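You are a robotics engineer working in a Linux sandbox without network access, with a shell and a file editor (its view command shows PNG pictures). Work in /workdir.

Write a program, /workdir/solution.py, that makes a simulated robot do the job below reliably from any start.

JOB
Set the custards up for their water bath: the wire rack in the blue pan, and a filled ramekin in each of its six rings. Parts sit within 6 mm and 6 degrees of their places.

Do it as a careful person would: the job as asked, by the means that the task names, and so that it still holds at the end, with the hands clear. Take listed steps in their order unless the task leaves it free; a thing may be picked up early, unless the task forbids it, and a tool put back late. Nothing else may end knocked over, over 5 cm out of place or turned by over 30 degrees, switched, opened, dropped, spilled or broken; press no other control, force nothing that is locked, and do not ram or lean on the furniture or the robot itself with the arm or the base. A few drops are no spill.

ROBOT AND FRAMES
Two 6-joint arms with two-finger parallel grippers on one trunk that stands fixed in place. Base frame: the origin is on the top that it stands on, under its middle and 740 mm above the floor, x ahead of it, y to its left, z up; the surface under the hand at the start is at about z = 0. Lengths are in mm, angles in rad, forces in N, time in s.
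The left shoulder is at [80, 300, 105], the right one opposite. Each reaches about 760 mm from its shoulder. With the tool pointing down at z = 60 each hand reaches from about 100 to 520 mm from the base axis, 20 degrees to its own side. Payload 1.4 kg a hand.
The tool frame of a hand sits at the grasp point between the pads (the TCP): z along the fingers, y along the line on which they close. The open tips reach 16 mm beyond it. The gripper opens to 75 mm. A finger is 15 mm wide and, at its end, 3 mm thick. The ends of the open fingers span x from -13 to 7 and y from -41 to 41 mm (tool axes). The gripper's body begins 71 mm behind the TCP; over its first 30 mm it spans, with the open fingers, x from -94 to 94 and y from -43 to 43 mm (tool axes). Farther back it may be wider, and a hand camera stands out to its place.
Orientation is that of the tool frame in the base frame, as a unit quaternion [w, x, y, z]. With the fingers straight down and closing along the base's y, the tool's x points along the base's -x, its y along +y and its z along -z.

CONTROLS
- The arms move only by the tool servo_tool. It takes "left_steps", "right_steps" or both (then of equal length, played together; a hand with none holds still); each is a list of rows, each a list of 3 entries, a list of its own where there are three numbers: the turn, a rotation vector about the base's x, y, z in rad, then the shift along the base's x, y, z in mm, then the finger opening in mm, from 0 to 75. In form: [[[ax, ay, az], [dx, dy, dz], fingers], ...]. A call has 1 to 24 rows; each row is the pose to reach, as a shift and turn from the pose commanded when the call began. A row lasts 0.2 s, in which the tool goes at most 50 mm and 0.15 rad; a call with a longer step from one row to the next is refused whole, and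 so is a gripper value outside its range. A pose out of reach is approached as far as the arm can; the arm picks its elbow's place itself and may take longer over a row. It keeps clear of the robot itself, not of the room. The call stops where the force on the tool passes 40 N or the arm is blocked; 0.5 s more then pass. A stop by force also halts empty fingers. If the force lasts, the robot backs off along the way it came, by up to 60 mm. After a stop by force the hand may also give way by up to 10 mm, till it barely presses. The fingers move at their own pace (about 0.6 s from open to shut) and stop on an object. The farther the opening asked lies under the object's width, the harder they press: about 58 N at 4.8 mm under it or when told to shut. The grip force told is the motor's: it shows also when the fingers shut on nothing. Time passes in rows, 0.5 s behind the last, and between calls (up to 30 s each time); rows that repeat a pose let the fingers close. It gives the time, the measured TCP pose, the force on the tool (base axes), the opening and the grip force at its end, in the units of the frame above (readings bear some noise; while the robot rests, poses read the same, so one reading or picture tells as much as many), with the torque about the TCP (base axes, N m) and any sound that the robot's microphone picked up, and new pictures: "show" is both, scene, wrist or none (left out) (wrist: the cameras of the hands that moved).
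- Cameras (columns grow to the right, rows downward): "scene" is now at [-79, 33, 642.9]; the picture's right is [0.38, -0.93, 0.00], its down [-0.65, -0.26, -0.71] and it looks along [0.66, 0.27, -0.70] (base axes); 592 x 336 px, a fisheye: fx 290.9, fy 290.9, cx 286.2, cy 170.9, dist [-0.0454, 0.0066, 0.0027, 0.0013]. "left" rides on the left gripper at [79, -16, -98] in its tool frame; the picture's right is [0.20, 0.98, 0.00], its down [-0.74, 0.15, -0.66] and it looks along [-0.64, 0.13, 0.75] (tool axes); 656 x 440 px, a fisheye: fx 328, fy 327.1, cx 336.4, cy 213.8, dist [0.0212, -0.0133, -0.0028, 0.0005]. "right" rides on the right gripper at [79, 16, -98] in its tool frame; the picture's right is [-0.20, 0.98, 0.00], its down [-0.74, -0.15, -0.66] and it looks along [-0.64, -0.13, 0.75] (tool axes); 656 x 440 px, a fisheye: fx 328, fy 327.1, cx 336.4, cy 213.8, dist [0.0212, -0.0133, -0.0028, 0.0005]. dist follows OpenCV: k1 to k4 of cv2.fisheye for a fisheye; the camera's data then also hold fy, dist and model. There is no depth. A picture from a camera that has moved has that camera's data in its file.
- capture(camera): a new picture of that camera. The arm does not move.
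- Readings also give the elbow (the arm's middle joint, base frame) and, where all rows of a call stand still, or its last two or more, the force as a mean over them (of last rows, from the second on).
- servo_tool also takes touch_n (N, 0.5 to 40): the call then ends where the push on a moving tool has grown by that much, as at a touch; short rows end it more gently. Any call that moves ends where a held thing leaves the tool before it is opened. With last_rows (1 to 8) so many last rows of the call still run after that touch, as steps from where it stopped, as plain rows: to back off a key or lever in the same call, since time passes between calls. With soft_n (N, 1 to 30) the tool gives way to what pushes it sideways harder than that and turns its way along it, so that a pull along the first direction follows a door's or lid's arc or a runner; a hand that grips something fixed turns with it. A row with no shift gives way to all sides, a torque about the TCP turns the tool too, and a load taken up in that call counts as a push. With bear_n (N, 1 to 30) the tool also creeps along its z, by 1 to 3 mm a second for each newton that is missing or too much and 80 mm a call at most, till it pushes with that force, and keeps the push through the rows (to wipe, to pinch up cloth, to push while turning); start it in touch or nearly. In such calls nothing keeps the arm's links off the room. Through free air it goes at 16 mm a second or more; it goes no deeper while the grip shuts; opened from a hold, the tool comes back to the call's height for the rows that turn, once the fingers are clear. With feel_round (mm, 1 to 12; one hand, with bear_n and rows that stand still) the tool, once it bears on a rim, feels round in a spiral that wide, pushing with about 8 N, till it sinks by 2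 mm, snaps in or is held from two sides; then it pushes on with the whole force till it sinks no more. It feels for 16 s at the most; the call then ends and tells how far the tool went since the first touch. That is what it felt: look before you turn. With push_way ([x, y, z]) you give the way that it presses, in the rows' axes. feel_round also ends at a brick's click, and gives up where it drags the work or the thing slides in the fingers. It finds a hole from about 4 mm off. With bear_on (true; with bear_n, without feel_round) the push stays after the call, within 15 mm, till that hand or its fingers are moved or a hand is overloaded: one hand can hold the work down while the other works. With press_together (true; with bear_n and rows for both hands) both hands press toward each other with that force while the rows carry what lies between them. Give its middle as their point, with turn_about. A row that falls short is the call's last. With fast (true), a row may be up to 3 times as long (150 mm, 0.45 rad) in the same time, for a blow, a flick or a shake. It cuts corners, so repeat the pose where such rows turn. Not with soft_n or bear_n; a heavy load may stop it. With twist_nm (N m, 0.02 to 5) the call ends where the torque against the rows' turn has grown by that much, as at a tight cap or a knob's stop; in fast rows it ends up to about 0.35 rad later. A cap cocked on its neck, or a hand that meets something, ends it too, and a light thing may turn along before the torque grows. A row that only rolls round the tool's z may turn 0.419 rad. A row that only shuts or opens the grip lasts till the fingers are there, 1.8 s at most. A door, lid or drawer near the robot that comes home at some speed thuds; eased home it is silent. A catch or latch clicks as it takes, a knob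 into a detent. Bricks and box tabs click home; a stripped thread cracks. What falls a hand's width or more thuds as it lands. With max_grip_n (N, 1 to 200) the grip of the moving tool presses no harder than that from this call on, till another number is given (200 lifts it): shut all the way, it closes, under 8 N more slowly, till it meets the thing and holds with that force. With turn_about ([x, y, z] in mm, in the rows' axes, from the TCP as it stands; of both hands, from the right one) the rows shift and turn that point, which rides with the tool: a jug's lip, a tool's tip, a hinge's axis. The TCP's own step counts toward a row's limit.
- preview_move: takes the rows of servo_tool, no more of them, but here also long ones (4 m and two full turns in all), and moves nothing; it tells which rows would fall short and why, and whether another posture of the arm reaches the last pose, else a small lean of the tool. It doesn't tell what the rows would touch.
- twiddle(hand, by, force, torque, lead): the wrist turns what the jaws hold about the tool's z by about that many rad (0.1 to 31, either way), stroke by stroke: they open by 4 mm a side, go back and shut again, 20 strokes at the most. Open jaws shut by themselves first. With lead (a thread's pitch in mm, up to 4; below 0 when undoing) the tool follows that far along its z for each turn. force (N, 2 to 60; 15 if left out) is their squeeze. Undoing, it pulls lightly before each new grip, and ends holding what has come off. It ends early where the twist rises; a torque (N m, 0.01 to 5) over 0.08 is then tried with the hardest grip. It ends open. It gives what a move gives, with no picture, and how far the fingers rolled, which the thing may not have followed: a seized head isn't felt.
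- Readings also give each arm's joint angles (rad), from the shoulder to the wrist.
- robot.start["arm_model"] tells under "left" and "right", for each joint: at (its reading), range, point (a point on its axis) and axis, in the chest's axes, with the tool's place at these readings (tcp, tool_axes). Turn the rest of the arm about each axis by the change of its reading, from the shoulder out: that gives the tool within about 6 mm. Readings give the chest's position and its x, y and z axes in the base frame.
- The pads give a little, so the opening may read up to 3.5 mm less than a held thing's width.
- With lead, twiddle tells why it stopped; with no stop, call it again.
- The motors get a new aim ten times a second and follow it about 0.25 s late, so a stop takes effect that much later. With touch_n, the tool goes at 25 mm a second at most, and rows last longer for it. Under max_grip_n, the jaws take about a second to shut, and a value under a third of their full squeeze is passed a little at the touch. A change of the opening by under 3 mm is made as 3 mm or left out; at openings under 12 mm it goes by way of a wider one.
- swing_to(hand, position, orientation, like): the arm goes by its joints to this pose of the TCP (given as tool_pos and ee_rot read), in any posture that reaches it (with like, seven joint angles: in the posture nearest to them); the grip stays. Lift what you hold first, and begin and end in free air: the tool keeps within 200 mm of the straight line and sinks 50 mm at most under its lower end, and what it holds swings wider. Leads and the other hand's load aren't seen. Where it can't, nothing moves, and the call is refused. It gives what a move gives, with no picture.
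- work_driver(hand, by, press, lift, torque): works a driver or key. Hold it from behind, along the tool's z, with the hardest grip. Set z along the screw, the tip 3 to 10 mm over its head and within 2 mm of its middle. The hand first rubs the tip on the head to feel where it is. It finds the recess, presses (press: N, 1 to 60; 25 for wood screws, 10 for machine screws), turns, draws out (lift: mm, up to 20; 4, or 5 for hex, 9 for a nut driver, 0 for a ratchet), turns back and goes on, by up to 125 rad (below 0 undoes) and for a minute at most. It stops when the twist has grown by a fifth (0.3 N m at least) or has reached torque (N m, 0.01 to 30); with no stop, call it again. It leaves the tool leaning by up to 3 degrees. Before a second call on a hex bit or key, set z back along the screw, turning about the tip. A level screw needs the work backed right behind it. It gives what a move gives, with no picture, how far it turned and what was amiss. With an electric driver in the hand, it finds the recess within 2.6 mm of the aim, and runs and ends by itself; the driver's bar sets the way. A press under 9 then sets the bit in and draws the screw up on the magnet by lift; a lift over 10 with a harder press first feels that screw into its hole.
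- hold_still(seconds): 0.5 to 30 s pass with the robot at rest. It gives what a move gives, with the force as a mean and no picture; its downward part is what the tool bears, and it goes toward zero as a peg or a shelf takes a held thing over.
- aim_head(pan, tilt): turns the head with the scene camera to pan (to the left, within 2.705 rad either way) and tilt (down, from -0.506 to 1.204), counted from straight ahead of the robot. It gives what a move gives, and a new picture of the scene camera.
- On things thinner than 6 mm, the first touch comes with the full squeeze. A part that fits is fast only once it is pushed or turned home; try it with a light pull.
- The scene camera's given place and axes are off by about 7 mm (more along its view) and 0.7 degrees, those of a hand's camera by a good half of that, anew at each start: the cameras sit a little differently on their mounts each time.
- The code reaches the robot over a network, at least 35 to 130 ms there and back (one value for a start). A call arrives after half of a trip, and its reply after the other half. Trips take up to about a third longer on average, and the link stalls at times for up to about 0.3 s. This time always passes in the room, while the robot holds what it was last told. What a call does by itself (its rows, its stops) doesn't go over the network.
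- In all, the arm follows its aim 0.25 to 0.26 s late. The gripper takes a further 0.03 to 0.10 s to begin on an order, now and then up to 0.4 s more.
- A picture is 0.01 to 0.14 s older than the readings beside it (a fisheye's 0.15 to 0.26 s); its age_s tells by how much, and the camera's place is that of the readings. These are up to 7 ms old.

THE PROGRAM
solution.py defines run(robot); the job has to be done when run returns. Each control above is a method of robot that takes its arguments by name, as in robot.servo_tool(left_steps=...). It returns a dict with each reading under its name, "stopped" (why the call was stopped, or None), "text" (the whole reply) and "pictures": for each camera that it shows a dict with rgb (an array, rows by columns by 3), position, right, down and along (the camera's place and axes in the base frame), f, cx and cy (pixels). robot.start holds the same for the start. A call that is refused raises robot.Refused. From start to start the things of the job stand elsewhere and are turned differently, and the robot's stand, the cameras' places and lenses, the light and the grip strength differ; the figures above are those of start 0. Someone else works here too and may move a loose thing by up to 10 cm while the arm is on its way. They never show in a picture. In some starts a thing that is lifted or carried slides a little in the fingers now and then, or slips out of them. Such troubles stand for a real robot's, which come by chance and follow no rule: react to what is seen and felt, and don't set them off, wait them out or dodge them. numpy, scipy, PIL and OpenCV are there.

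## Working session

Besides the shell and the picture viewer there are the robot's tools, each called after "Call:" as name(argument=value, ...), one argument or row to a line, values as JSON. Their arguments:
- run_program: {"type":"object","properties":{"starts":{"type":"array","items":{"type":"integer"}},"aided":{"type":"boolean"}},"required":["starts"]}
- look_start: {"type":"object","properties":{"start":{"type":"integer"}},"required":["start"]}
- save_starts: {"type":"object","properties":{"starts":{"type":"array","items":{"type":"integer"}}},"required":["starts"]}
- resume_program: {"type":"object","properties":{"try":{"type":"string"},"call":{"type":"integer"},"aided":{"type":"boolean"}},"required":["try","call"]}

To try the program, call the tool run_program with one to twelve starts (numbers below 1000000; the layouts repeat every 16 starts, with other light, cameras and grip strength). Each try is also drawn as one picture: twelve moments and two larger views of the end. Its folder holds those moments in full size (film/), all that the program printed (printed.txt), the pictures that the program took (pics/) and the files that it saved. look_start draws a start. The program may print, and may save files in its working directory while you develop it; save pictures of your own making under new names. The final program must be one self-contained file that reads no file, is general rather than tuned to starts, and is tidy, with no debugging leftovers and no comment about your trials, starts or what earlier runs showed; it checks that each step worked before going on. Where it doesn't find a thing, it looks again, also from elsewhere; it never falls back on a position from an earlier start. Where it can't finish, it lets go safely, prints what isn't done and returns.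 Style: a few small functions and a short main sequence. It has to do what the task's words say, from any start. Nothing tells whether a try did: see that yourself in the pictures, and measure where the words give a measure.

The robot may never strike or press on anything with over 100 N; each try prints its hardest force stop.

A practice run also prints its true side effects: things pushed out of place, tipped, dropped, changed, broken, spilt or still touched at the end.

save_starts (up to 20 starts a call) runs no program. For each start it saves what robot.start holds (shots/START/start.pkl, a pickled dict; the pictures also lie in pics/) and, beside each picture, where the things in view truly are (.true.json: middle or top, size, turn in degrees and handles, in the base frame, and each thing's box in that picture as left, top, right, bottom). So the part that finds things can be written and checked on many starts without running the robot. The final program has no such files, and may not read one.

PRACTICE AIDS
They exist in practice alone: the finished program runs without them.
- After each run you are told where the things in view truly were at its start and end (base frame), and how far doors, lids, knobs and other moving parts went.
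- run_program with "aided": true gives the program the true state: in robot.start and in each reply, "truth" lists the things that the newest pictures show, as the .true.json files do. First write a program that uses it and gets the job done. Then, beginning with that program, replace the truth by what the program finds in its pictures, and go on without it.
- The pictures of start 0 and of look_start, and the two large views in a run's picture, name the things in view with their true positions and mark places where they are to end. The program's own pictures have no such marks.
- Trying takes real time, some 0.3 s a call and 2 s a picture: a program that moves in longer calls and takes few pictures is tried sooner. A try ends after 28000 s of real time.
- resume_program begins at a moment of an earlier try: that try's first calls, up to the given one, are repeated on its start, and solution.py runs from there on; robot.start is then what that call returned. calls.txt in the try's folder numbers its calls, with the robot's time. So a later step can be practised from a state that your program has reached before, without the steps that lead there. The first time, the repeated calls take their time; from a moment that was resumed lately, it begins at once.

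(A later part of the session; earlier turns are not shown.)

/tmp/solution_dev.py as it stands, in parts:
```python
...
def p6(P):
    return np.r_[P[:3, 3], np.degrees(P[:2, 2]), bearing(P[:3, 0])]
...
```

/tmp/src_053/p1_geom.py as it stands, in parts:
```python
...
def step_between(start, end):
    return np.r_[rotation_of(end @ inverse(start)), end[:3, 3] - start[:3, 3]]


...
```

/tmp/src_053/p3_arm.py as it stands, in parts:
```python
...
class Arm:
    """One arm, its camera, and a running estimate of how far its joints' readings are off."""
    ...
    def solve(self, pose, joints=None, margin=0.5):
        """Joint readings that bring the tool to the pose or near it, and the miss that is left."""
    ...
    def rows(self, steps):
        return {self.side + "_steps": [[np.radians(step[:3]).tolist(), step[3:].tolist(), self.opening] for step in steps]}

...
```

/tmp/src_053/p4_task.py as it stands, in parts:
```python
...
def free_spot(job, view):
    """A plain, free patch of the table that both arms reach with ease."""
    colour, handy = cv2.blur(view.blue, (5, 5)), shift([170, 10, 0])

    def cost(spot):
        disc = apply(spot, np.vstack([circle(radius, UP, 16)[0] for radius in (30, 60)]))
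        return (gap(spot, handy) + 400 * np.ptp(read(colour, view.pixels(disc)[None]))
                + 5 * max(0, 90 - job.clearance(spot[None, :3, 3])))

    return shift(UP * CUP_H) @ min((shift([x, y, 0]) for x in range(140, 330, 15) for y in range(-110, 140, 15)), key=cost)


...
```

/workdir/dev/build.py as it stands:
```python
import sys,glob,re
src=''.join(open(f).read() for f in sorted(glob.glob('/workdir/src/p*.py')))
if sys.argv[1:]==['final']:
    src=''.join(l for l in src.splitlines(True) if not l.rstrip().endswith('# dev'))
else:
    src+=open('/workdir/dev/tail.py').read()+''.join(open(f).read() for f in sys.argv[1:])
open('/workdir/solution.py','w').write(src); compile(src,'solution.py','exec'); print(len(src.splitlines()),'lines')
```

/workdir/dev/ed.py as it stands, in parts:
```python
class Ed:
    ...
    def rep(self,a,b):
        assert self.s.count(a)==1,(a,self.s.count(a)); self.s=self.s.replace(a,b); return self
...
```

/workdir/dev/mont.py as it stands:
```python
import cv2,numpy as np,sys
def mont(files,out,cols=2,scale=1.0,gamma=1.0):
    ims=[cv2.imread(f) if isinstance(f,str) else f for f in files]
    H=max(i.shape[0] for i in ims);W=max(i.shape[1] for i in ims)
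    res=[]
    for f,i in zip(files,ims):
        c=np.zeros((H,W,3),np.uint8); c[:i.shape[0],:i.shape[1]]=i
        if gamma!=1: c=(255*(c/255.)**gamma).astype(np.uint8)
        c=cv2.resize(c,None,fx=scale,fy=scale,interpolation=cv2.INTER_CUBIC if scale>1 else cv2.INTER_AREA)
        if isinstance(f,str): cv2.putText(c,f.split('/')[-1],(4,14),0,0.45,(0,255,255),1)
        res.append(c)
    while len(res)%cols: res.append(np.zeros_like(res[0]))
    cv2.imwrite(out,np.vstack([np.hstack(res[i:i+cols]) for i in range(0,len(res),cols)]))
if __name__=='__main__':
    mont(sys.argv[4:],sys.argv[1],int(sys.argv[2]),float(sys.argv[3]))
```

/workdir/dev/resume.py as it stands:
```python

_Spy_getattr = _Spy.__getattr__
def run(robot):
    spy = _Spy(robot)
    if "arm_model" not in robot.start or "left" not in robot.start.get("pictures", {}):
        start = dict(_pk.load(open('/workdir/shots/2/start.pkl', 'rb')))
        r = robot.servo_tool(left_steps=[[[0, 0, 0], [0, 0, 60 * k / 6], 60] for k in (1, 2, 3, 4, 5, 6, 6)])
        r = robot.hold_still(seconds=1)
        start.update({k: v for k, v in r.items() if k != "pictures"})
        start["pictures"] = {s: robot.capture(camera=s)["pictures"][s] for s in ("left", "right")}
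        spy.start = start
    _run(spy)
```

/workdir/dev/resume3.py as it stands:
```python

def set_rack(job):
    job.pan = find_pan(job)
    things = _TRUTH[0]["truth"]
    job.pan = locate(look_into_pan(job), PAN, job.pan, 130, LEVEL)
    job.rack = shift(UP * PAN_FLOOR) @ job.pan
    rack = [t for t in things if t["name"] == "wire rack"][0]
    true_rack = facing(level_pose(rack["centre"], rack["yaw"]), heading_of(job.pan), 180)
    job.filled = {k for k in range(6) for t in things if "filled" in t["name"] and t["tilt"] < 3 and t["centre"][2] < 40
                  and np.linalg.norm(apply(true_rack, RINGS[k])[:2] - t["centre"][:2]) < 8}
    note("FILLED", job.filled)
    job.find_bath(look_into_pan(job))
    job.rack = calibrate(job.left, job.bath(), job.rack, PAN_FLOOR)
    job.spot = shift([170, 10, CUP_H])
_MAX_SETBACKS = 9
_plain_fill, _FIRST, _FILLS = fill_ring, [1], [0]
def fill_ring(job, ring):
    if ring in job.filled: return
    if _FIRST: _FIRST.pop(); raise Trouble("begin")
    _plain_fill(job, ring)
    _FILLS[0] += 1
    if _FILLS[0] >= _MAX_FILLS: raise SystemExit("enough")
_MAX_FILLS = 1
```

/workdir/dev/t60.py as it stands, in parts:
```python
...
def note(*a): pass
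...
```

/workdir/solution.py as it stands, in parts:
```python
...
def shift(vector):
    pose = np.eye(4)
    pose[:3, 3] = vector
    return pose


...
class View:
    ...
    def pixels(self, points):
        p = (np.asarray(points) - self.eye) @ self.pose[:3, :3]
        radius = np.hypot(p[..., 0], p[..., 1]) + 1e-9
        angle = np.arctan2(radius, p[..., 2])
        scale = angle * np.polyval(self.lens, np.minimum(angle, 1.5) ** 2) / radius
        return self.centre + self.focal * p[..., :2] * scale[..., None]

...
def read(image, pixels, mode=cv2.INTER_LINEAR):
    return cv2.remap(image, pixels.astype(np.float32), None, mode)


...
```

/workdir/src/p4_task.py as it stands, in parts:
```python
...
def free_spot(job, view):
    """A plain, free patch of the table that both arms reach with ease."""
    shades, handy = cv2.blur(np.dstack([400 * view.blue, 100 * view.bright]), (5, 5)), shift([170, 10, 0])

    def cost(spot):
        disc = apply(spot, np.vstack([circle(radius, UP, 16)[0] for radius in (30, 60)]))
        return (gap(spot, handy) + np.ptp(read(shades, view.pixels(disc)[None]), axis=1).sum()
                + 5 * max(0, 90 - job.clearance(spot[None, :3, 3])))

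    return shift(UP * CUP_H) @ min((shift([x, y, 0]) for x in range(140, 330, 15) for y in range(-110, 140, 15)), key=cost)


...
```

View /workdir/runs/057_start135/film.png

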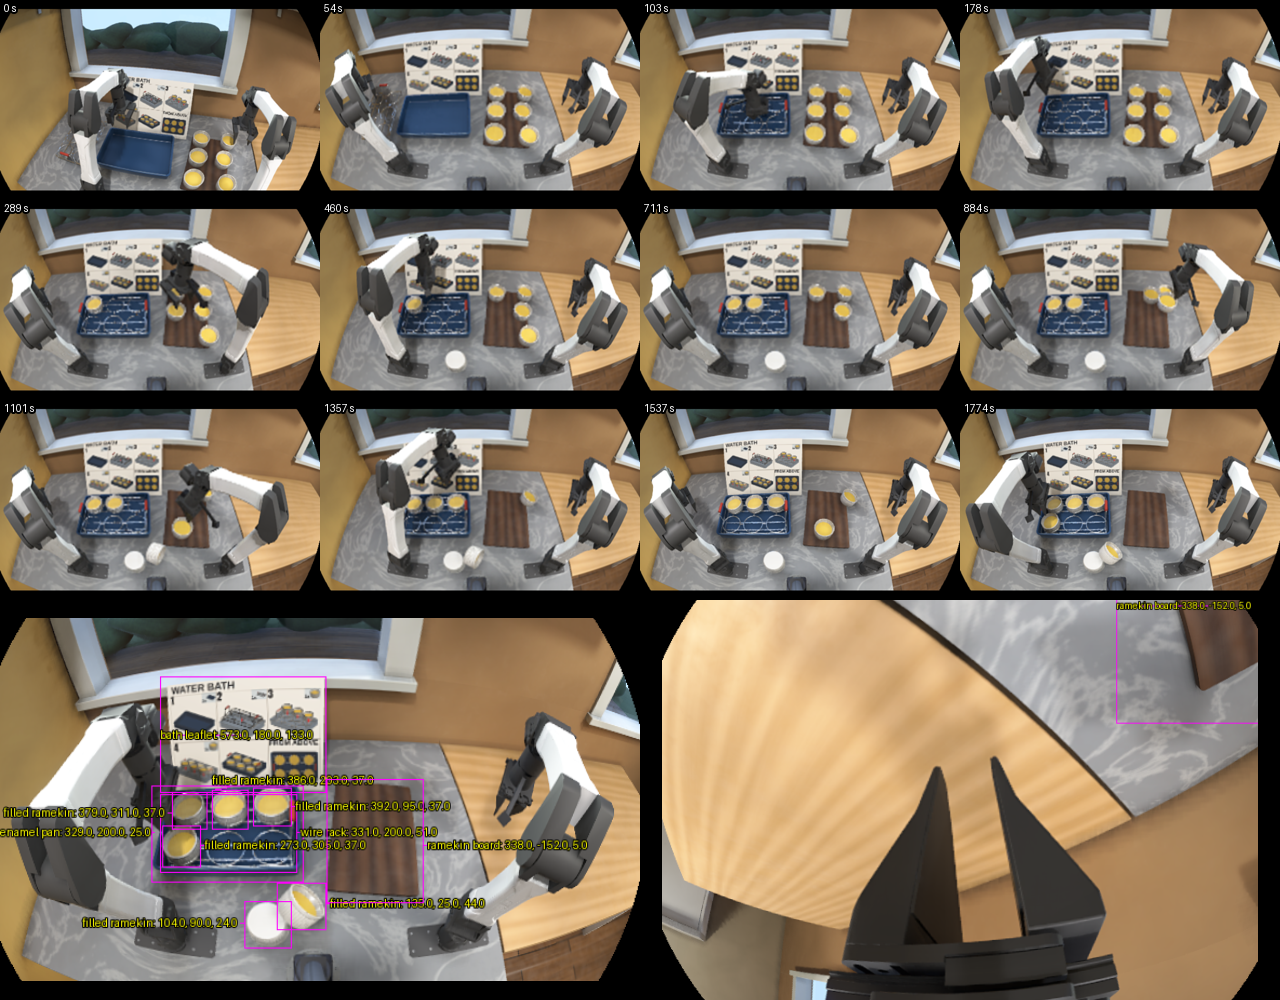

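```bash
cd /workdir; cat > /tmp/e2.py <<'EOF'
exec(open('/workdir/dev/ed.py').read())
with Ed('p4_task.py') as e:
    e.rep('''    shades, handy = cv2.blur(np.dstack([400 * view.blue, 100 * view.bright]), (5, 5)), shift([170, 10, 0])
''','''    colour, handy = cv2.blur(view.blue, (5, 5)), shift([170, 10, 0])
''')
    e.rep('''np.ptp(read(shades, view.pixels(disc)[None]), axis=1).sum()''','''400 * np.ptp(read(colour, view.pixels(disc)[None]))''')
EOF
python3 /tmp/e2.py; rm -rf /tmp/src_058; cp -r src /tmp/src_058; python3 dev/build.py final; python3 /tmp/unused.py; cp solution.py /tmp/final_v2.py; cat dev/final.py
```

```text
1332 lines
once: run 1323
custard_probe {'width'}
china_probe {'width'}
finger_probe {'width'}
rack_outline {'eye'}
[]
[]
exec(open('/workdir/dev/lib.py').read())
np.set_printoptions(precision=1)
for run in sorted(sum([glob.glob(f'/workdir/runs/{a}*') for a in sys.argv[1:]],[])):
    run=os.path.basename(run); L=open(f'runs/{run}/log.txt').read().split('\n'); print('==',run)
    for k,l in enumerate(L):
        if l.startswith('RACK MISS'):
            i=int([x for x in L[:k] if x.startswith('  snap')][-1].split()[1]); th,_=load_truth(run,i)
            T,R=[facing([true_pose(t) for t in th if t['name']==n][0],-90,180) for n in ('enamel pan','wire rack')]
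            print('  ',l[:48],'true',step_between(T,R)[2:5])
        elif l.startswith('SETB'): print('  ',l[:70])
```

Call:
run_program(
  starts=[20000,20001,20002,20003,20004,20005,20006,20007,20008,20009,20010,20011],
)

```text
start 20000: the program ran to its end; ended at 1089 s after 669 calls; force stops 0; side effects: none; picture: runs/058_start20000/film.png
truly, at the start (base frame, mm): enamel pan middle [395.0, 216.0, 25.0], turned -91.0 degrees; wire rack middle [358.0, 568.0, 47.0], turned -3.0 degrees; filled ramekin middle [194.0, -211.0, 31.0], turned -54.0 degrees; filled ramekin middle [355.0, -171.0, 34.0], turned -76.0 degrees; filled ramekin middle [472.0, -189.0, 34.0], turned -53.0 degrees; filled ramekin middle [174.0, 28.0, 24.0], turned -96.0 degrees; filled ramekin middle [373.0, -53.0, 34.0], turned -7.0 degrees; filled ramekin middle [491.0, -72.0, 34.0], turned 16.0 degrees; ramekin board middle [364.0, -112.0, 5.0], turned -99.0 degrees; bath leaflet middle [623.0, 230.0, 133.0], turned -90.0 degrees
truly, at the end (base frame, mm): enamel pan middle [384.0, 266.0, 25.0], turned -91.0 degrees; wire rack middle [384.0, 265.0, 51.0], turned -91.0 degrees; filled ramekin middle [436.0, 156.0, 37.0], turned 64.0 degrees; filled ramekin middle [332.0, 374.0, 37.0], turned 108.0 degrees; filled ramekin middle [328.0, 158.0, 37.0], turned 36.0 degrees; filled ramekin middle [440.0, 372.0, 37.0], turned -16.0 degrees; filled ramekin middle [438.0, 263.0, 37.0], turned 148.0 degrees; filled ramekin middle [329.0, 266.0, 37.0], turned 141.0 degrees; ramekin board middle [364.0, -112.0, 5.0], turned -99.0 degrees
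Setback: stopped in row 8 (right hand): the held thing left the tool; the commanded pose is now the measured one
Setback: a ramekin had tipped over and was stood up
Setback: stopped in row 7 (left hand): the held thing left the tool; the commanded pose is now the measured one
The rack and all six ramekins are set.

start 20001: the program ran to its end; ended at 946 s after 625 calls; force stops 0; side effects: none; picture: runs/058_start20001/film.png
truly, at the start (base frame, mm): enamel pan middle [376.0, 221.0, 25.0], turned -89.0 degrees; wire rack middle [354.0, 580.0, 47.0], turned -5.0 degrees; filled ramekin middle [211.0, -231.0, 24.0], turned -176.0 degrees; filled ramekin middle [345.0, -165.0, 34.0], turned -75.0 degrees; filled ramekin middle [537.0, -241.0, 29.0], turned 157.0 degrees; filled ramekin middle [178.0, 101.0, 24.0], turned 7.0 degrees; filled ramekin middle [361.0, -47.0, 34.0], turned -6.0 degrees; filled ramekin middle [479.0, -64.0, 34.0], turned 17.0 degrees; ramekin board middle [353.0, -106.0, 5.0], turned -98.0 degrees; bath leaflet middle [623.0, 230.0, 133.0], turned -90.0 degrees
truly, at the end (base frame, mm): enamel pan middle [376.0, 221.0, 25.0], turned -89.0 degrees; wire rack middle [374.0, 223.0, 51.0], turned -89.0 degrees; filled ramekin middle [319.0, 330.0, 37.0], turned -34.0 degrees; filled ramekin middle [429.0, 116.0, 37.0], turned 90.0 degrees; filled ramekin middle [321.0, 113.0, 37.0], turned -71.0 degrees; filled ramekin middle [426.0, 331.0, 37.0], turned 72.0 degrees; filled ramekin middle [428.0, 223.0, 37.0], turned 57.0 degrees; filled ramekin middle [319.0, 222.0, 37.0], turned 88.0 degrees; ramekin board middle [353.0, -106.0, 5.0], turned -98.0 degrees
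The rack and all six ramekins are set.

start 20002: the program ran to its end; ended at 991 s after 638 calls; force stops 0; side effects: none; picture: runs/058_start20002/film.png
truly, at the start (base frame, mm): enamel pan middle [369.0, 240.0, 25.0], turned -88.0 degrees; wire rack middle [353.0, 549.0, 47.0], turned 0.0 degrees; filled ramekin middle [165.0, -206.0, 30.0], turned 12.0 degrees; filled ramekin middle [326.0, -152.0, 34.0], turned -75.0 degrees; filled ramekin middle [468.0, -247.0, 30.0], turned 55.0 degrees; filled ramekin middle [188.0, 108.0, 24.0], turned -96.0 degrees; filled ramekin middle [344.0, -35.0, 34.0], turned -6.0 degrees; filled ramekin middle [528.0, -106.0, 30.0], turned -141.0 degrees; bath leaflet middle [630.0, 223.0, 133.0], turned -89.0 degrees; ramekin board middle [335.0, -93.0, 5.0], turned -98.0 degrees
truly, at the end (base frame, mm): enamel pan middle [369.0, 240.0, 25.0], turned -88.0 degrees; wire rack middle [370.0, 240.0, 51.0], turned -89.0 degrees; filled ramekin middle [424.0, 133.0, 37.0], turned 34.0 degrees; filled ramekin middle [314.0, 346.0, 37.0], turned 85.0 degrees; filled ramekin middle [316.0, 239.0, 37.0], turned -145.0 degrees; filled ramekin middle [422.0, 349.0, 37.0], turned -31.0 degrees; filled ramekin middle [424.0, 241.0, 37.0], turned 64.0 degrees; filled ramekin middle [318.0, 130.0, 37.0], turned -19.0 degrees; ramekin board middle [335.0, -93.0, 5.0], turned -98.0 degrees
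The rack and all six ramekins are set.

start 20003: the program ran to its end; ended at 1150 s after 720 calls; force stops 0; side effects: none; picture: runs/058_start20003/film.png
truly, at the start (base frame, mm): enamel pan middle [370.0, 217.0, 25.0], turned -89.0 degrees; wire rack middle [341.0, 539.0, 47.0], turned 5.0 degrees; filled ramekin middle [227.0, -235.0, 30.0], turned -98.0 degrees; filled ramekin middle [338.0, -238.0, 30.0], turned 91.0 degrees; filled ramekin middle [509.0, -221.0, 34.0], turned 65.0 degrees; filled ramekin middle [242.0, -38.0, 34.0], turned -25.0 degrees; filled ramekin middle [360.0, -47.0, 34.0], turned -2.0 degrees; filled ramekin middle [479.0, -55.0, 34.0], turned 21.0 degrees; ramekin board middle [356.0, -106.0, 5.0], turned -94.0 degrees; bath leaflet middle [623.0, 230.0, 133.0], turned -90.0 degrees
truly, at the end (base frame, mm): enamel pan middle [312.0, 228.0, 25.0], turned -89.0 degrees; wire rack middle [314.0, 229.0, 51.0], turned -89.0 degrees; filled ramekin middle [371.0, 121.0, 37.0], turned -20.0 degrees; filled ramekin middle [258.0, 336.0, 37.0], turned -140.0 degrees; filled ramekin middle [264.0, 119.0, 37.0], turned 125.0 degrees; filled ramekin middle [367.0, 338.0, 37.0], turned 46.0 degrees; filled ramekin middle [367.0, 229.0, 37.0], turned 54.0 degrees; filled ramekin middle [260.0, 227.0, 37.0], turned 36.0 degrees; ramekin board middle [356.0, -106.0, 5.0], turned -94.0 degrees
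Setback: stopped in row 6 (left hand): the held thing left the tool; the commanded pose is now the measured one
Setback: stopped in row 6 (left hand): the held thing left the tool; the commanded pose is now the measured one
Setback: stopped in row 9 (right hand): the held thing left the tool; the commanded pose is now the measured one
Setback: stopped in row 6 (left hand): the held thing left the tool; the commanded pose is now the measured one
Setback: stopped in row 7 (right hand): the held thing left the tool; the commanded pose is now the measured one
The rack and all six ramekins are set.

start 20004: the program ran to its end; ended at 864 s after 561 calls; force stops 0; side effects: none; picture: runs/058_start20004/film.png
truly, at the start (base frame, mm): enamel pan middle [389.0, 224.0, 25.0], turned -90.0 degrees; wire rack middle [344.0, 558.0, 47.0], turned 5.0 degrees; filled ramekin middle [181.0, -256.0, 24.0], turned 100.0 degrees; filled ramekin middle [385.0, -153.0, 34.0], turned -1.0 degrees; filled ramekin middle [539.0, -187.0, 30.0], turned 67.0 degrees; filled ramekin middle [126.0, 8.0, 24.0], turned 7.0 degrees; filled ramekin middle [337.0, -42.0, 34.0], turned 4.0 degrees; filled ramekin middle [494.0, -64.0, 34.0], turned 174.0 degrees; ramekin board middle [339.0, -102.0, 5.0], turned -88.0 degrees; bath leaflet middle [627.0, 212.0, 133.0], turned -91.0 degrees
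truly, at the end (base frame, mm): enamel pan middle [315.0, 228.0, 25.0], turned -91.0 degrees; wire rack middle [315.0, 229.0, 51.0], turned -91.0 degrees; filled ramekin middle [262.0, 339.0, 37.0], turned -177.0 degrees; filled ramekin middle [368.0, 121.0, 37.0], turned 46.0 degrees; filled ramekin middle [259.0, 122.0, 37.0], turned 144.0 degrees; filled ramekin middle [369.0, 337.0, 37.0], turned 165.0 degrees; filled ramekin middle [369.0, 230.0, 37.0], turned 73.0 degrees; filled ramekin middle [261.0, 231.0, 37.0], turned -98.0 degrees; ramekin board middle [339.0, -102.0, 5.0], turned -88.0 degrees
The rack and all six ramekins are set.

start 20005: the program ran to its end; ended at 1110 s after 683 calls; force stops 0; side effects: none; picture: runs/058_start20005/film.png
truly, at the start (base frame, mm): enamel pan middle [391.0, 242.0, 25.0], turned -89.0 degrees; wire rack middle [344.0, 550.0, 47.0], turned 1.0 degrees; filled ramekin middle [191.0, -228.0, 30.0], turned -33.0 degrees; filled ramekin middle [354.0, -242.0, 30.0], turned -84.0 degrees; filled ramekin middle [542.0, -225.0, 31.0], turned 31.0 degrees; filled ramekin middle [233.0, -8.0, 34.0], turned -95.0 degrees; filled ramekin middle [371.0, -46.0, 34.0], turned 0.0 degrees; filled ramekin middle [490.0, -50.0, 34.0], turned 23.0 degrees; ramekin board middle [369.0, -105.0, 5.0], turned -92.0 degrees; bath leaflet middle [628.0, 245.0, 133.0], turned -91.0 degrees
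truly, at the end (base frame, mm): enamel pan middle [391.0, 242.0, 25.0], turned -89.0 degrees; wire rack middle [393.0, 241.0, 51.0], turned -89.0 degrees; filled ramekin middle [450.0, 135.0, 37.0], turned 92.0 degrees; filled ramekin middle [340.0, 239.0, 37.0], turned 9.0 degrees; filled ramekin middle [343.0, 132.0, 37.0], turned 138.0 degrees; filled ramekin middle [446.0, 350.0, 37.0], turned -26.0 degrees; filled ramekin middle [447.0, 242.0, 37.0], turned 144.0 degrees; filled ramekin middle [338.0, 349.0, 37.0], turned -125.0 degrees; ramekin board middle [369.0, -105.0, 5.0], turned -92.0 degrees
The rack and all six ramekins are set.

start 20006: the program ran to its end; ended at 905 s after 583 calls; force stops 0; side effects: none; picture: runs/058_start20006/film.png
truly, at the start (base frame, mm): enamel pan middle [391.0, 218.0, 25.0], turned -90.0 degrees; wire rack middle [346.0, 577.0, 47.0], turned -5.0 degrees; filled ramekin middle [249.0, -154.0, 34.0], turned -90.0 degrees; filled ramekin middle [368.0, -154.0, 34.0], turned -67.0 degrees; filled ramekin middle [496.0, -234.0, 29.0], turned 12.0 degrees; filled ramekin middle [173.0, 19.0, 29.0], turned -34.0 degrees; filled ramekin middle [368.0, -36.0, 34.0], turned 2.0 degrees; filled ramekin middle [487.0, -36.0, 34.0], turned 25.0 degrees; bath leaflet middle [623.0, 230.0, 133.0], turned -90.0 degrees; ramekin board middle [368.0, -95.0, 5.0], turned -90.0 degrees
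truly, at the end (base frame, mm): enamel pan middle [306.0, 264.0, 25.0], turned -89.0 degrees; wire rack middle [305.0, 266.0, 51.0], turned -89.0 degrees; filled ramekin middle [362.0, 158.0, 37.0], turned -15.0 degrees; filled ramekin middle [251.0, 265.0, 37.0], turned 16.0 degrees; filled ramekin middle [253.0, 157.0, 37.0], turned 116.0 degrees; filled ramekin middle [356.0, 376.0, 37.0], turned 111.0 degrees; filled ramekin middle [359.0, 266.0, 37.0], turned 87.0 degrees; filled ramekin middle [248.0, 374.0, 37.0], turned -90.0 degrees; ramekin board middle [368.0, -95.0, 5.0], turned -90.0 degrees
The rack and all six ramekins are set.

start 20007: the program ran to its end; ended at 931 s after 615 calls; force stops 0; side effects: none; picture: runs/058_start20007/film.png
truly, at the start (base frame, mm): enamel pan middle [329.0, 200.0, 25.0], turned -87.0 degrees; wire rack middle [328.0, 522.0, 47.0], turned 3.0 degrees; filled ramekin middle [210.0, -229.0, 34.0], turned 158.0 degrees; filled ramekin middle [343.0, -223.0, 34.0], turned 165.0 degrees; filled ramekin middle [465.0, -261.0, 34.0], turned -111.0 degrees; filled ramekin middle [227.0, -79.0, 34.0], turned -28.0 degrees; filled ramekin middle [345.0, -93.0, 34.0], turned -5.0 degrees; filled ramekin middle [463.0, -107.0, 34.0], turned 18.0 degrees; ramekin board middle [338.0, -152.0, 5.0], turned -97.0 degrees; bath leaflet middle [573.0, 180.0, 133.0], turned -90.0 degrees
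truly, at the end (base frame, mm): enamel pan middle [329.0, 200.0, 25.0], turned -87.0 degrees; wire rack middle [329.0, 200.0, 51.0], turned -87.0 degrees; filled ramekin middle [387.0, 95.0, 37.0], turned -138.0 degrees; filled ramekin middle [275.0, 198.0, 37.0], turned -97.0 degrees; filled ramekin middle [280.0, 90.0, 37.0], turned -11.0 degrees; filled ramekin middle [377.0, 311.0, 37.0], turned 57.0 degrees; filled ramekin middle [382.0, 203.0, 37.0], turned 80.0 degrees; filled ramekin middle [270.0, 307.0, 37.0], turned -156.0 degrees; ramekin board middle [338.0, -152.0, 5.0], turned -97.0 degrees; bath leaflet middle [573.0, 180.0, 133.0], turned -90.0 degrees
The rack and all six ramekins are set.

start 20008: the program ran to its end; ended at 926 s after 598 calls; force stops 0; side effects: none; picture: runs/058_start20008/film.png
truly, at the start (base frame, mm): enamel pan middle [372.0, 227.0, 25.0], turned -89.0 degrees; wire rack middle [383.0, 575.0, 47.0], turned -1.0 degrees; filled ramekin middle [155.0, -192.0, 31.0], turned -168.0 degrees; filled ramekin middle [408.0, -235.0, 31.0], turned 175.0 degrees; filled ramekin middle [534.0, -227.0, 29.0], turned -128.0 degrees; filled ramekin middle [219.0, -52.0, 34.0], turned -21.0 degrees; filled ramekin middle [338.0, -52.0, 34.0], turned 2.0 degrees; filled ramekin middle [544.0, -68.0, 24.0], turned -13.0 degrees; bath leaflet middle [609.0, 232.0, 133.0], turned -88.0 degrees; ramekin board middle [338.0, -111.0, 5.0], turned -90.0 degrees
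truly, at the end (base frame, mm): enamel pan middle [372.0, 227.0, 25.0], turned -89.0 degrees; wire rack middle [372.0, 226.0, 51.0], turned -89.0 degrees; filled ramekin middle [427.0, 117.0, 37.0], turned -13.0 degrees; filled ramekin middle [319.0, 225.0, 37.0], turned -81.0 degrees; filled ramekin middle [320.0, 117.0, 37.0], turned -13.0 degrees; filled ramekin middle [425.0, 335.0, 37.0], turned 52.0 degrees; filled ramekin middle [427.0, 227.0, 37.0], turned 74.0 degrees; filled ramekin middle [317.0, 333.0, 37.0], turned -140.0 degrees; ramekin board middle [338.0, -111.0, 5.0], turned -90.0 degrees; bath leaflet middle [609.0, 232.0, 133.0], turned -88.0 degrees
Setback: cannot see the ramekin
The rack and all six ramekins are set.

start 20009: the program ran to its end; ended at 1812 s after 1334 calls; force stops 0; side effects: none; picture: runs/058_start20009/film.png
truly, at the start (base frame, mm): enamel pan middle [386.0, 235.0, 25.0], turned -86.0 degrees; wire rack middle [414.0, 566.0, 47.0], turned 0.0 degrees; filled ramekin middle [154.0, -203.0, 31.0], turned -103.0 degrees; filled ramekin middle [292.0, -192.0, 34.0], turned -127.0 degrees; filled ramekin middle [480.0, -151.0, 34.0], turned -6.0 degrees; filled ramekin middle [129.0, 4.0, 29.0], turned -28.0 degrees; filled ramekin middle [329.0, -27.0, 34.0], turned 4.0 degrees; filled ramekin middle [447.0, -22.0, 34.0], turned 27.0 degrees; bath leaflet middle [623.0, 230.0, 133.0], turned -90.0 degrees; ramekin board middle [331.0, -86.0, 5.0], turned -88.0 degrees
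truly, at the end (base frame, mm): enamel pan middle [387.0, 235.0, 25.0], turned -85.0 degrees; wire rack middle [389.0, 235.0, 51.0], turned -86.0 degrees; filled ramekin middle [154.0, -203.0, 31.0], turned -103.0 degrees; filled ramekin middle [330.0, 339.0, 37.0], turned 86.0 degrees; filled ramekin middle [336.0, 230.0, 37.0], turned 170.0 degrees; filled ramekin middle [438.0, 347.0, 37.0], turned 153.0 degrees; filled ramekin middle [452.0, 130.0, 37.0], turned 22.0 degrees; filled ramekin middle [444.0, 239.0, 37.0], turned 124.0 degrees; ramekin board middle [331.0, -86.0, 5.0], turned -88.0 degrees
Setback: the rack does not sit in the middle of the pan
Setback: stopped in row 4 (left hand): the held thing left the tool; the commanded pose is now the measured one
Setback: stopped in row 6 (left hand): the held thing left the tool; the commanded pose is now the measured one
Setback: a ramekin is out of reach
Setback: a ramekin is out of reach
Setback: a ramekin is out of reach
Setback: a ramekin is out of reach
Setback: a ramekin is out of reach
Setback: a ramekin is out of reach
Setback: stopped in row 6 (left hand): the held thing left the tool; the commanded pose is now the measured one
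Setback: a ramekin is out of reach
Setback: a ramekin is out of reach
Setback: a ramekin is out of reach
Setback: a ramekin is out of reach
Setback: a ramekin is out of reach
Setback: a ramekin is out of reach
Setback: a ramekin is out of reach
Setback: a ramekin is out of reach
Setback: a ramekin is out of reach
Setback: a ramekin is out of reach
Setback: a ramekin is out of reach
Setback: a ramekin is out of reach
Setback: a ramekin is out of reach
Setback: a ramekin is out of reach
Setback: a ramekin is out of reach
Setback: a ramekin is out of reach
Setback: a ramekin is out of reach
Setback: a ramekin is out of reach
Setback: a ramekin is out of reach
Setback: a ramekin is out of reach
Setback: a ramekin is out of reach
Setback: a ramekin is out of reach
Setback: a ramekin is out of reach
Setback: a ramekin is out of reach
Setback: a ramekin is out of reach
Setback: a ramekin is out of reach
Not done: no ramekin sits in rings [6].

start 20010: the program ran to its end; ended at 885 s after 553 calls; force stops 0; side effects: none; picture: runs/058_start20010/film.png
truly, at the start (base frame, mm): enamel pan middle [373.0, 244.0, 25.0], turned -95.0 degrees; wire rack middle [340.0, 570.0, 47.0], turned -8.0 degrees; filled ramekin middle [163.0, -135.0, 32.0], turned 86.0 degrees; filled ramekin middle [340.0, -150.0, 34.0], turned -64.0 degrees; filled ramekin middle [499.0, -212.0, 30.0], turned 144.0 degrees; filled ramekin middle [140.0, 11.0, 30.0], turned 41.0 degrees; filled ramekin middle [335.0, -31.0, 34.0], turned 5.0 degrees; filled ramekin middle [524.0, -53.0, 30.0], turned 150.0 degrees; bath leaflet middle [623.0, 230.0, 133.0], turned -90.0 degrees; ramekin board middle [338.0, -90.0, 5.0], turned -87.0 degrees
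truly, at the end (base frame, mm): enamel pan middle [373.0, 244.0, 25.0], turned -95.0 degrees; wire rack middle [373.0, 243.0, 51.0], turned -94.0 degrees; filled ramekin middle [419.0, 132.0, 37.0], turned -163.0 degrees; filled ramekin middle [327.0, 355.0, 37.0], turned 114.0 degrees; filled ramekin middle [311.0, 139.0, 37.0], turned -127.0 degrees; filled ramekin middle [434.0, 347.0, 37.0], turned 160.0 degrees; filled ramekin middle [427.0, 240.0, 37.0], turned 62.0 degrees; filled ramekin middle [319.0, 246.0, 37.0], turned -110.0 degrees; ramekin board middle [338.0, -90.0, 5.0], turned -87.0 degrees
Setback: the ramekin has been moved
The rack and all six ramekins are set.

start 20011: the program ran to its end; ended at 885 s after 576 calls; force stops 0; side effects: none; picture: runs/058_start20011/film.png
truly, at the start (base frame, mm): enamel pan middle [338.0, 166.0, 25.0], turned -88.0 degrees; wire rack middle [299.0, 530.0, 47.0], turned -5.0 degrees; filled ramekin middle [163.0, -94.0, 34.0], turned -92.0 degrees; filled ramekin middle [318.0, -204.0, 34.0], turned -67.0 degrees; filled ramekin middle [490.0, -236.0, 33.0], turned 177.0 degrees; filled ramekin middle [133.0, 44.0, 24.0], turned 116.0 degrees; filled ramekin middle [318.0, -86.0, 34.0], turned 2.0 degrees; filled ramekin middle [453.0, -113.0, 34.0], turned -163.0 degrees; ramekin board middle [318.0, -145.0, 5.0], turned -90.0 degrees; bath leaflet middle [573.0, 180.0, 133.0], turned -90.0 degrees
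truly, at the end (base frame, mm): enamel pan middle [338.0, 166.0, 25.0], turned -88.0 degrees; wire rack middle [337.0, 164.0, 51.0], turned -88.0 degrees; filled ramekin middle [391.0, 165.0, 37.0], turned -56.0 degrees; filled ramekin middle [280.0, 270.0, 37.0], turned 104.0 degrees; filled ramekin middle [286.0, 55.0, 37.0], turned -70.0 degrees; filled ramekin middle [388.0, 273.0, 37.0], turned -115.0 degrees; filled ramekin middle [395.0, 59.0, 37.0], turned 153.0 degrees; filled ramekin middle [283.0, 163.0, 37.0], turned -55.0 degrees; ramekin board middle [318.0, -145.0, 5.0], turned -90.0 degrees
The rack and all six ramekins are set.
```

View /workdir/runs/058_start20009/film.png

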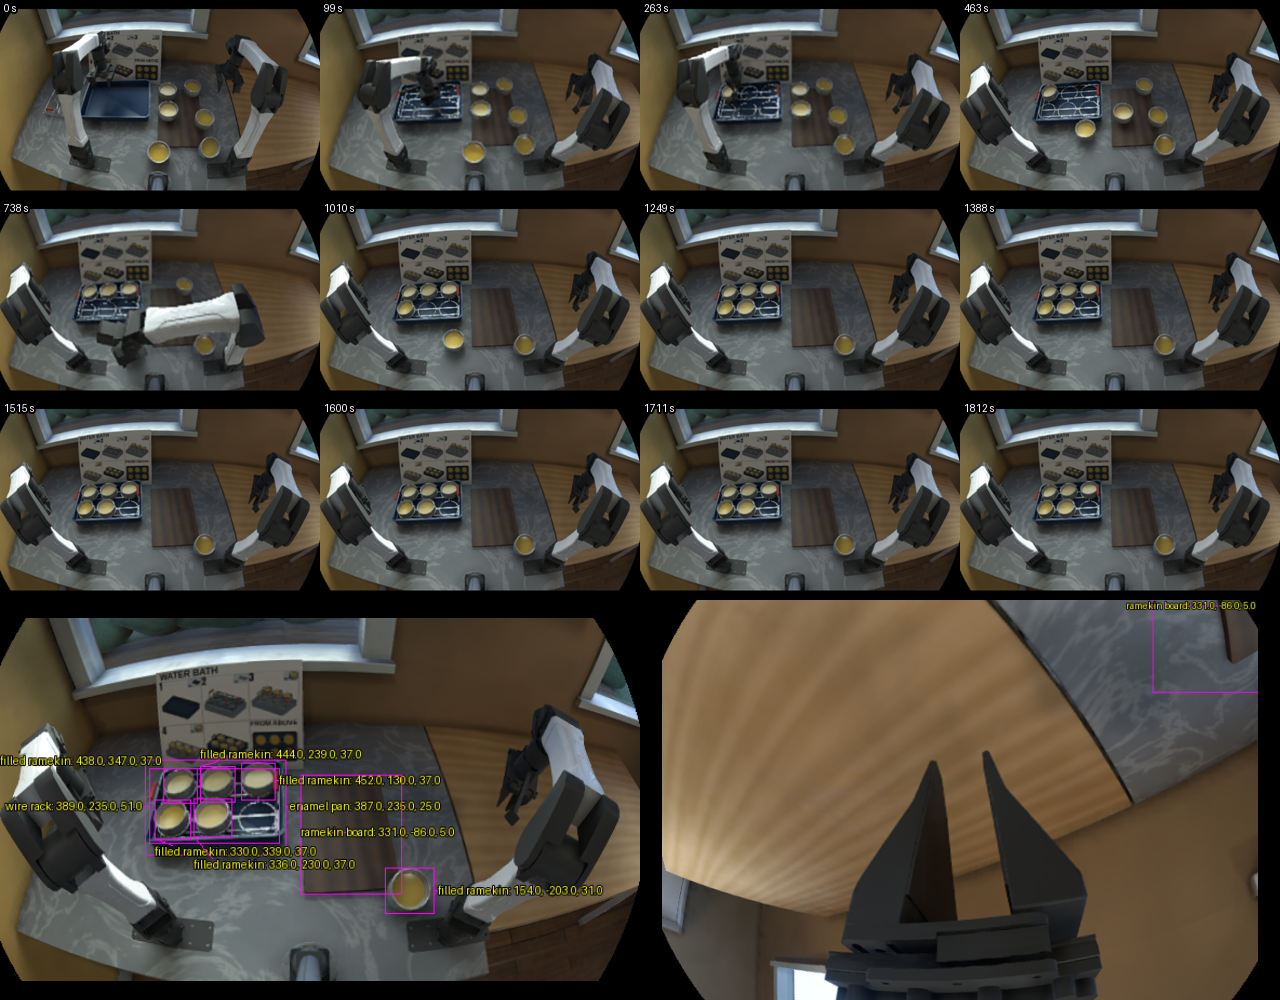

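```bash
cd /workdir; cat dev/lib.py; cat dev/measure.py; ls dev; ls runs/058_start20009; sed -n 1,12p runs/058_start20009/calls.txt; grep -c preview runs/058_start20009/calls.txt
```

```text
import sys,pickle,json,glob
sys.path.insert(0,'/workdir/dev')
for f in sorted(glob.glob('/workdir/src/p*.py')): exec(compile(open(f).read(),f,'exec'))
from mont import mont
np.set_printoptions(suppress=True,linewidth=200,precision=2)
def read_pose(st,h):
    q=st[h+'_ee_rot']; P=shift(st[h+'_tool_pos']); P[:3,:3]=Rotation.from_quat([*q[1:],q[0]]).as_matrix(); return P
def overlay(view,items,sc=1,mask=True):
    im=(255*(view.rgb[:,:,::-1]/255)**.75).astype(np.uint8)
    if mask: im[view.clear==0]//=2
    im=cv2.resize(im,None,fx=sc,fy=sc,interpolation=cv2.INTER_CUBIC)
    for outline,pose,*col in items:
        for p in outline(apply(inverse(pose),view.eye)):
            for u in (view.pixels(apply(pose,p.points))+.5)*sc-.5: cv2.circle(im,(int(round(u[0])),int(round(u[1]))),1,col[0] if col else (0,255,0) if p.probe is not custard_probe else (255,0,0),-1)
    return im
def truth0(s):
    th={}
    for c in ['scene','left','right']:
        for t in json.load(open(f'/workdir/shots/{s}/pics/000_{c}.true.json'))['things']: th[(t['name'],tuple(t['centre']))]=t
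    return list(th.values())

def note(*a): print(*[round(float(x),2) if isinstance(x,(float,np.floating)) else x for x in a])
def snap(*a): pass
def p6(P): return np.r_[P[:3,3],np.degrees(P[:2,2]),bearing(P[:3,0])]
def load_view(run,i):
    tag,rgb,pose,focal,centre,lens,clear,poses=pickle.load(open(f'/workdir/runs/{run}/v{i:03d}.pkl','rb'))
    v=View(dict(rgb=cv2.imdecode(rgb,1),f=focal[0],fy=focal[1],cx=centre[0],cy=centre[1],dist=lens[:4][::-1]),pose); v.clear=cv2.imdecode(clear,0); return v,poses
import os
def tag_of(run,i): return pickle.load(open(f'/workdir/runs/{run}/v{i:03d}.pkl','rb'))[0]
def n_views(run): return len(glob.glob(f'/workdir/runs/{run}/v*.pkl'))
def load_truth(run,i):
    t=pickle.load(open(f'/workdir/runs/{run}/t{i:03d}.pkl','rb'))
    things=t['truth']
    if isinstance(things,dict): things=things.get('things',things)
    return things,t
def true_pose(t):
    c=np.array(t['centre'],float)
    dz={'enamel pan':-25,'wire rack':-47.3,'filled ramekin':24.5}[t['name']]
    return level_pose(c+UP*dz,t['yaw'])
class FakeRobot:
    def __init__(self,s): self.start=pickle.load(open(f'/workdir/shots/{s%16}/start.pkl','rb'))
def arm_at(run,i,side):
    s=int(run.split('start')[1]); arm=Arm(FakeRobot(s),side); th,t=load_truth(run,i)
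    tool,held,mount,width,joints,errors=t['arms'][side]
    arm.held,arm.mount,arm.errors=held,mount,errors; arm.reading=dict(arm.reading)
    j=np.zeros(7); j[JOINTS]=np.radians(joints); arm.reading[side+'_joint angles']=j; arm.reading[side+'_grip_width']=width
    return arm
import numpy as np
D={
1000:((372,227,-89),(373,227,-89),[(429,120),(318,335),(322,118),(426,337),(429,228),(319,227)]),
1001:((386,235,-86),(388,235,-85),[(327,337),(334,231),(343,121),(434,347),(443,239),(453,131)]),
1002:((373,244,-95),(372,243,-95),[(418,130),(327,355),(308,139),(435,346),(427,240),(319,248)]),
1003:((338,166,-88),(337,164,-88),[(391,164),(281,270),(287,54),(389,275),(395,58),(284,162)]),
1004:((374,209,-90),(373,208,-90),[(428,101),(318,209),(318,100),(430,314),(427,207),(320,317)]),
1005:((368,230,-90),(367,229,-90),[(421,231),(313,338),(312,123),(421,337),(422,121),(312,230)]),
1006:((376,243,-89),(377,242,-89),[(434,134),(322,350),(326,134),(430,351),(431,243),(323,241)]),
1007:((377,248,-92),(376,246,-92),[(425,136),(323,249),(319,141),(435,351),(431,244),(328,356)]),
1008:((395,216,-91),(396,215,-91),[(449,107),(344,323),(342,108),(453,321),(450,213),(342,215)]),
1009:((376,221,-89),(375,223,-90),[(431,115),(321,331),(321,116),(430,332),(428,222),(320,222)]),
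1010:((369,240,-88),(369,239,-89),[(426,132),(313,347),(318,131),(420,349),(424,240),(315,237)]),
1011:((370,217,-89),(371,218,-89),[(316,325),(318,217),(320,109),(424,328),(426,220),(429,110)]),
}
def rings(p):
    a=np.radians(p[2]); R=np.array([[np.cos(a),-np.sin(a)],[np.sin(a),np.cos(a)]])
    return np.array([(x,y) for x in (-108,0,108) for y in (-54,54)])@R.T+p[:2]
for s,(pan,rack,cups) in D.items():
    d=np.linalg.norm(np.array(cups)[:,None]-rings(rack),axis=2); e=np.linalg.norm(np.array(cups)[:,None]-rings(pan),axis=2)
    print(s,'rack off %.1f mm %d deg'%(np.hypot(pan[0]-rack[0],pan[1]-rack[1]),abs(pan[2]-rack[2])),'| rings filled',len(set(d.argmin(1))),'worst cup %.1f (vs pan-centred %.1f)'%(d.min(1).max(),e.min(1).max()))
base.py
bias.py
build.py
callat.py
cam.py
cover.py
cover2.py
cupm.py
drift.py
drop.py
dropcup.py
droprack.py
drops.py
e1.py
e2.py
e3.py
e4.py
ed.py
final.py
fing.pkl
fingerfit.py
kin.py
lagcum.py
lagstats.py
lib.py
margins.py
measure.py
mont.py
obs.pkl
onlyrack.py
plan2.py
probe120.py
probe_body.py
rackfit.py
rackmoves.py
rackposes.pkl
rackposes2.pkl
rackstats.py
ramfit.py
reach3.py
resume.py
resume2.py
resume3.py
score.py
show.py
t1.py
t10.py
t11.py
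t12.py
t13.py
t14.py
t15.py
t16.py
t17.py
t18.py
t19.py
t2.py
t20.py
t21.py
t22.py
t23.py
t24.py
t25.py
t26.py
t27.py
t28.py
t29.py
t3.py
t30.py
t31.py
t32.py
t33.py
t34.py
t35.py
t36.py
t37.py
t38.py
t39.py
t4.py
t40.py
t41.py
t42.py
t43.py
t44.py
t45.py
t46.py
t47.py
t48.py
t49.py
t5.py
t50.py
t51.py
t52.py
t53.py
t54.py
t55.py
t56.py
t57.py
t58.py
t59.py
t6.py
t60.py
t61.py
t62.py
t7.py
t8.py
t9.py
tail.py
v.py
wriststats.py
calls.txt
film
film.png
pics
printed.txt
solution.py
1 1.9 s servo_tool
2 3.3 s servo_tool
3 4.7 s servo_tool
4 7.2 s servo_tool
5 9.4 s servo_tool
6 10.5 s aim_head
7 13.6 s servo_tool
8 14.6 s hold_still
9 14.7 s capture
10 21.9 s servo_tool
11 23.0 s hold_still
12 23.0 s capture
467
```

```bash
cd /workdir; awk '{print $4}' runs/058_start20009/calls.txt | uniq -c | awk '{n+=$1; if($2=="preview_move" && $1>2) print n,$1,$2}' | head -50; cat dev/probe120.py; cat dev/cover2.py; cat dev/tail.py; for s in runs/058*; do echo $s $(grep -c preview $s/calls.txt); done
```

```text
332 3 preview_move
399 14 preview_move
422 14 preview_move
445 14 preview_move
560 14 preview_move
583 14 preview_move
606 14 preview_move
691 14 preview_move
714 14 preview_move
789 14 preview_move
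812 14 preview_move
835 14 preview_move
858 14 preview_move
881 14 preview_move
904 14 preview_move
927 14 preview_move
950 14 preview_move
973 14 preview_move
996 14 preview_move
1019 14 preview_move
1042 14 preview_move
1080 14 preview_move
1103 14 preview_move
1126 14 preview_move
1149 14 preview_move
1172 14 preview_move
1195 14 preview_move
1218 14 preview_move
1241 14 preview_move
1264 14 preview_move
1287 14 preview_move
1310 14 preview_move
1333 14 preview_move

def run(robot):
    import pickle
    start = dict(pickle.load(open('/workdir/shots/2/start.pkl', 'rb')))
    print(robot.start["text"][:1500])
    r = robot.hold_still(seconds=0.5)
    p = np.array(r["right_tool_pos"])
    q = r["right_ee_rot"]
    now = shift(p); now[:3, :3] = Rotation.from_quat([*q[1:], q[0]]).as_matrix()
    for heading, lean, pos in ((28, 17, (128, -159, 93)), (43, 17, (120, -163, 93)), (58, 17, (113, -172, 93)), (28, 25, (128, -159, 93)), (28, 17, (148, -159, 93)), (28, 17, (168, -159, 93))):
        step = step_between(now, hand_pose(pos, heading, lean))
        r = robot.preview_move(right_steps=[[np.radians(step[:3]).tolist(), step[3:].tolist(), 28]])
        print(heading, lean, pos, {k: v for k, v in r.items() if k != "pictures"})
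exec(open('/workdir/dev/lib.py').read())
import time
job=Job(FakeRobot(0)); arm=job.left
for k in (2,1,0,-1):
  arm.errors=np.array([0,-1,-1,-3,1,2,-13,0,-8.])*k
  for h,z in ((150,49),(175,0)):
    row=[]
    for r in (115,130,150,170,200,250,400,500,600,700,750):
        t=time.time()
        try: p=vantage(arm,around(arm,10,r,z),0,20,h); row.append(f'{r}:{gap(p,arm.base):.0f}/{tilt_of(p@POINTING_DOWN):.0f}/{time.time()-t:.1f}s')
        except Trouble: row.append(f'{r}:XX')
    print(k,h,*row)


import pickle as _pk
np.set_printoptions(suppress=True, linewidth=200, precision=1)
_LOG = open("log.txt", "w"); _N = [0]; _VIEWS = []
def note(*a):
    print(*[round(float(x), 2) if isinstance(x, (float, np.floating)) else x for x in a], file=_LOG, flush=True)
def p6(P):
    return np.r_[P[:3, 3], np.degrees(P[:2, 2]), bearing(P[:3, 0])]
def snap(tag, view, items=()):
    im = (255 * (view.rgb[:, :, ::-1] / 255) ** .75).astype(np.uint8)
    im[view.clear == 0] = im[view.clear == 0] * .6
    for outline, pose in items:
        for p in outline(apply(inverse(pose), view.eye)):
            if len(p.points):
                for u in view.pixels(apply(pose, p.points)):
                    if np.abs(u).max() < 2000: cv2.circle(im, (int(round(u[0])), int(round(u[1]))), 1, (0, 255, 0), -1)
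    cv2.putText(im, f"{_N[0]} {tag}", (4, 14), 0, .5, (0, 255, 255), 1)
    cv2.imwrite(f"v{_N[0]:03d}.jpg", im, [1, 85]); note("  snap", _N[0], tag)
    _pk.dump((tag, cv2.imencode(".png", view.rgb)[1], view.pose, view.focal, view.centre, view.lens, cv2.imencode(".png", view.clear)[1], [p for o, p in items]), open(f"v{_N[0]:03d}.pkl", "wb"))
    _pk.dump(_TRUTH[0], open(f"t{_N[0]:03d}.pkl", "wb"))
    _N[0] += 1
_play = Arm.play
def _logged_play(self, path):
    try: _play(self, path)
    finally:
        r = self.reading
        extra = [l[:160] for l in r["text"].split("\n") if any(w in l for w in ("reach", "sound", "heard", "slip", "meet", "thud"))]
        note("    .", self.side[0], "t", r["time_s"], "n", len(path), "at", self.load[:3, 3], "miss", step_between(self.chain(path[-1])[0], self.chain(self.joints)[0]), "F", r[self.side + "_contact_force"], "w", self.width, r["stopped"] or "", extra or "")
Arm.play = _logged_play

_TRUTH = [None]
class _Spy:
    def __init__(self, robot): self._r = robot
    def __getattr__(self, name):
        thing = getattr(self._r, name)
        if name not in ("capture", "aim_head"): return thing
        def call(**k):
            r = thing(**k); _TRUTH[0] = dict(truth=r.get("truth"), arms={a.side: (a.tool, a.held, a.mount, a.width, a.joints, a.errors) for a in _ARMS}, camera=k.get("camera", "scene")); return r
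        return call
_ARMS = []
_init = Arm.__init__
def _spied_init(self, robot, side): _init(self, robot, side); _ARMS.append(self)
Arm.__init__ = _spied_init
_SETBACKS = [0]; _MAX_SETBACKS = 7
_note = note
def note(*a):
    _note(*a)
    if a and isinstance(a[0], str) and a[0] == "SETBACK":
        _SETBACKS[0] += 1
        if _SETBACKS[0] >= _MAX_SETBACKS: raise SystemExit("too many setbacks")
_run = run
def run(robot): _run(_Spy(robot))
runs/058_start20000 18
runs/058_start20001 16
runs/058_start20002 13
runs/058_start20003 24
runs/058_start20004 14
runs/058_start20005 16
runs/058_start20006 13
runs/058_start20007 15
runs/058_start20008 19
runs/058_start20009 467
runs/058_start20010 13
runs/058_start20011 14
```

```bash
cd /workdir; sed -n 1308,1334p runs/058_start20009/calls.txt; cat > dev/probe_room.py <<'EOF'

def has_room(self, *poses):
    text = self.robot.preview_move(**self.rows(step_between(self.tool, p) for p in poses))["text"]
    note("PREVIEW", self.side, [p6(p) for p in poses], "joints", self.solve(poses[-1])[0], "\n     ", text.replace("\n", " | ")[:900])
    return "would meet" not in text
Arm.has_room = has_room
_MAX_SETBACKS = 2
EOF
python3 dev/build.py dev/resume.py dev/resume3.py dev/probe_room.py
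```

```text
1308 1780.1 s preview_move
1309 1780.3 s preview_move
1310 1780.4 s preview_move
1311 1784.8 s servo_tool
1312 1788.2 s servo_tool
1313 1789.2 s hold_still
1314 1789.3 s capture
1315 1794.7 s servo_tool
1316 1795.7 s aim_head
1317 1804.6 s servo_tool
1318 1805.7 s hold_still
1319 1805.7 s capture
1320 1806.3 s preview_move
1321 1806.5 s preview_move
1322 1806.6 s preview_move
1323 1806.7 s preview_move
1324 1806.8 s preview_move
1325 1806.9 s preview_move
1326 1807.0 s preview_move
1327 1807.1 s preview_move
1328 1807.3 s preview_move
1329 1807.4 s preview_move
1330 1807.5 s preview_move
1331 1807.6 s preview_move
1332 1807.8 s preview_move
1333 1808.0 s preview_move
1334 1812.3 s servo_tool
1448 lines
```

Call:
resume_program(
  try="058_start20009",
  call=790,
  aided=true,
)

```text
start 20009: the program crashed; ended at 1331 s after 127 calls; force stops 0; side effects: none; picture: runs/059_start20009/film.png
truly, at the start (base frame, mm): enamel pan middle [386.0, 235.0, 25.0], turned -86.0 degrees; wire rack middle [414.0, 566.0, 47.0], turned 0.0 degrees; filled ramekin middle [154.0, -203.0, 31.0], turned -103.0 degrees; filled ramekin middle [292.0, -192.0, 34.0], turned -127.0 degrees; filled ramekin middle [480.0, -151.0, 34.0], turned -6.0 degrees; filled ramekin middle [129.0, 4.0, 29.0], turned -28.0 degrees; filled ramekin middle [329.0, -27.0, 34.0], turned 4.0 degrees; filled ramekin middle [447.0, -22.0, 34.0], turned 27.0 degrees; bath leaflet middle [623.0, 230.0, 133.0], turned -90.0 degrees; ramekin board middle [331.0, -86.0, 5.0], turned -88.0 degrees
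truly, at the end (base frame, mm): enamel pan middle [387.0, 235.0, 25.0], turned -85.0 degrees; wire rack middle [389.0, 235.0, 51.0], turned -86.0 degrees; filled ramekin middle [344.0, 123.0, 37.0], turned -66.0 degrees; filled ramekin middle [330.0, 339.0, 37.0], turned 86.0 degrees; filled ramekin middle [336.0, 230.0, 37.0], turned 170.0 degrees; filled ramekin middle [438.0, 346.0, 37.0], turned 153.0 degrees; filled ramekin middle [452.0, 130.0, 37.0], turned 22.0 degrees; filled ramekin middle [444.0, 239.0, 37.0], turned 124.0 degrees; ramekin board middle [331.0, -86.0, 5.0], turned -88.0 degrees; bath leaflet middle [623.0, 230.0, 133.0], turned -90.0 degrees
Setback: begin
enough
```

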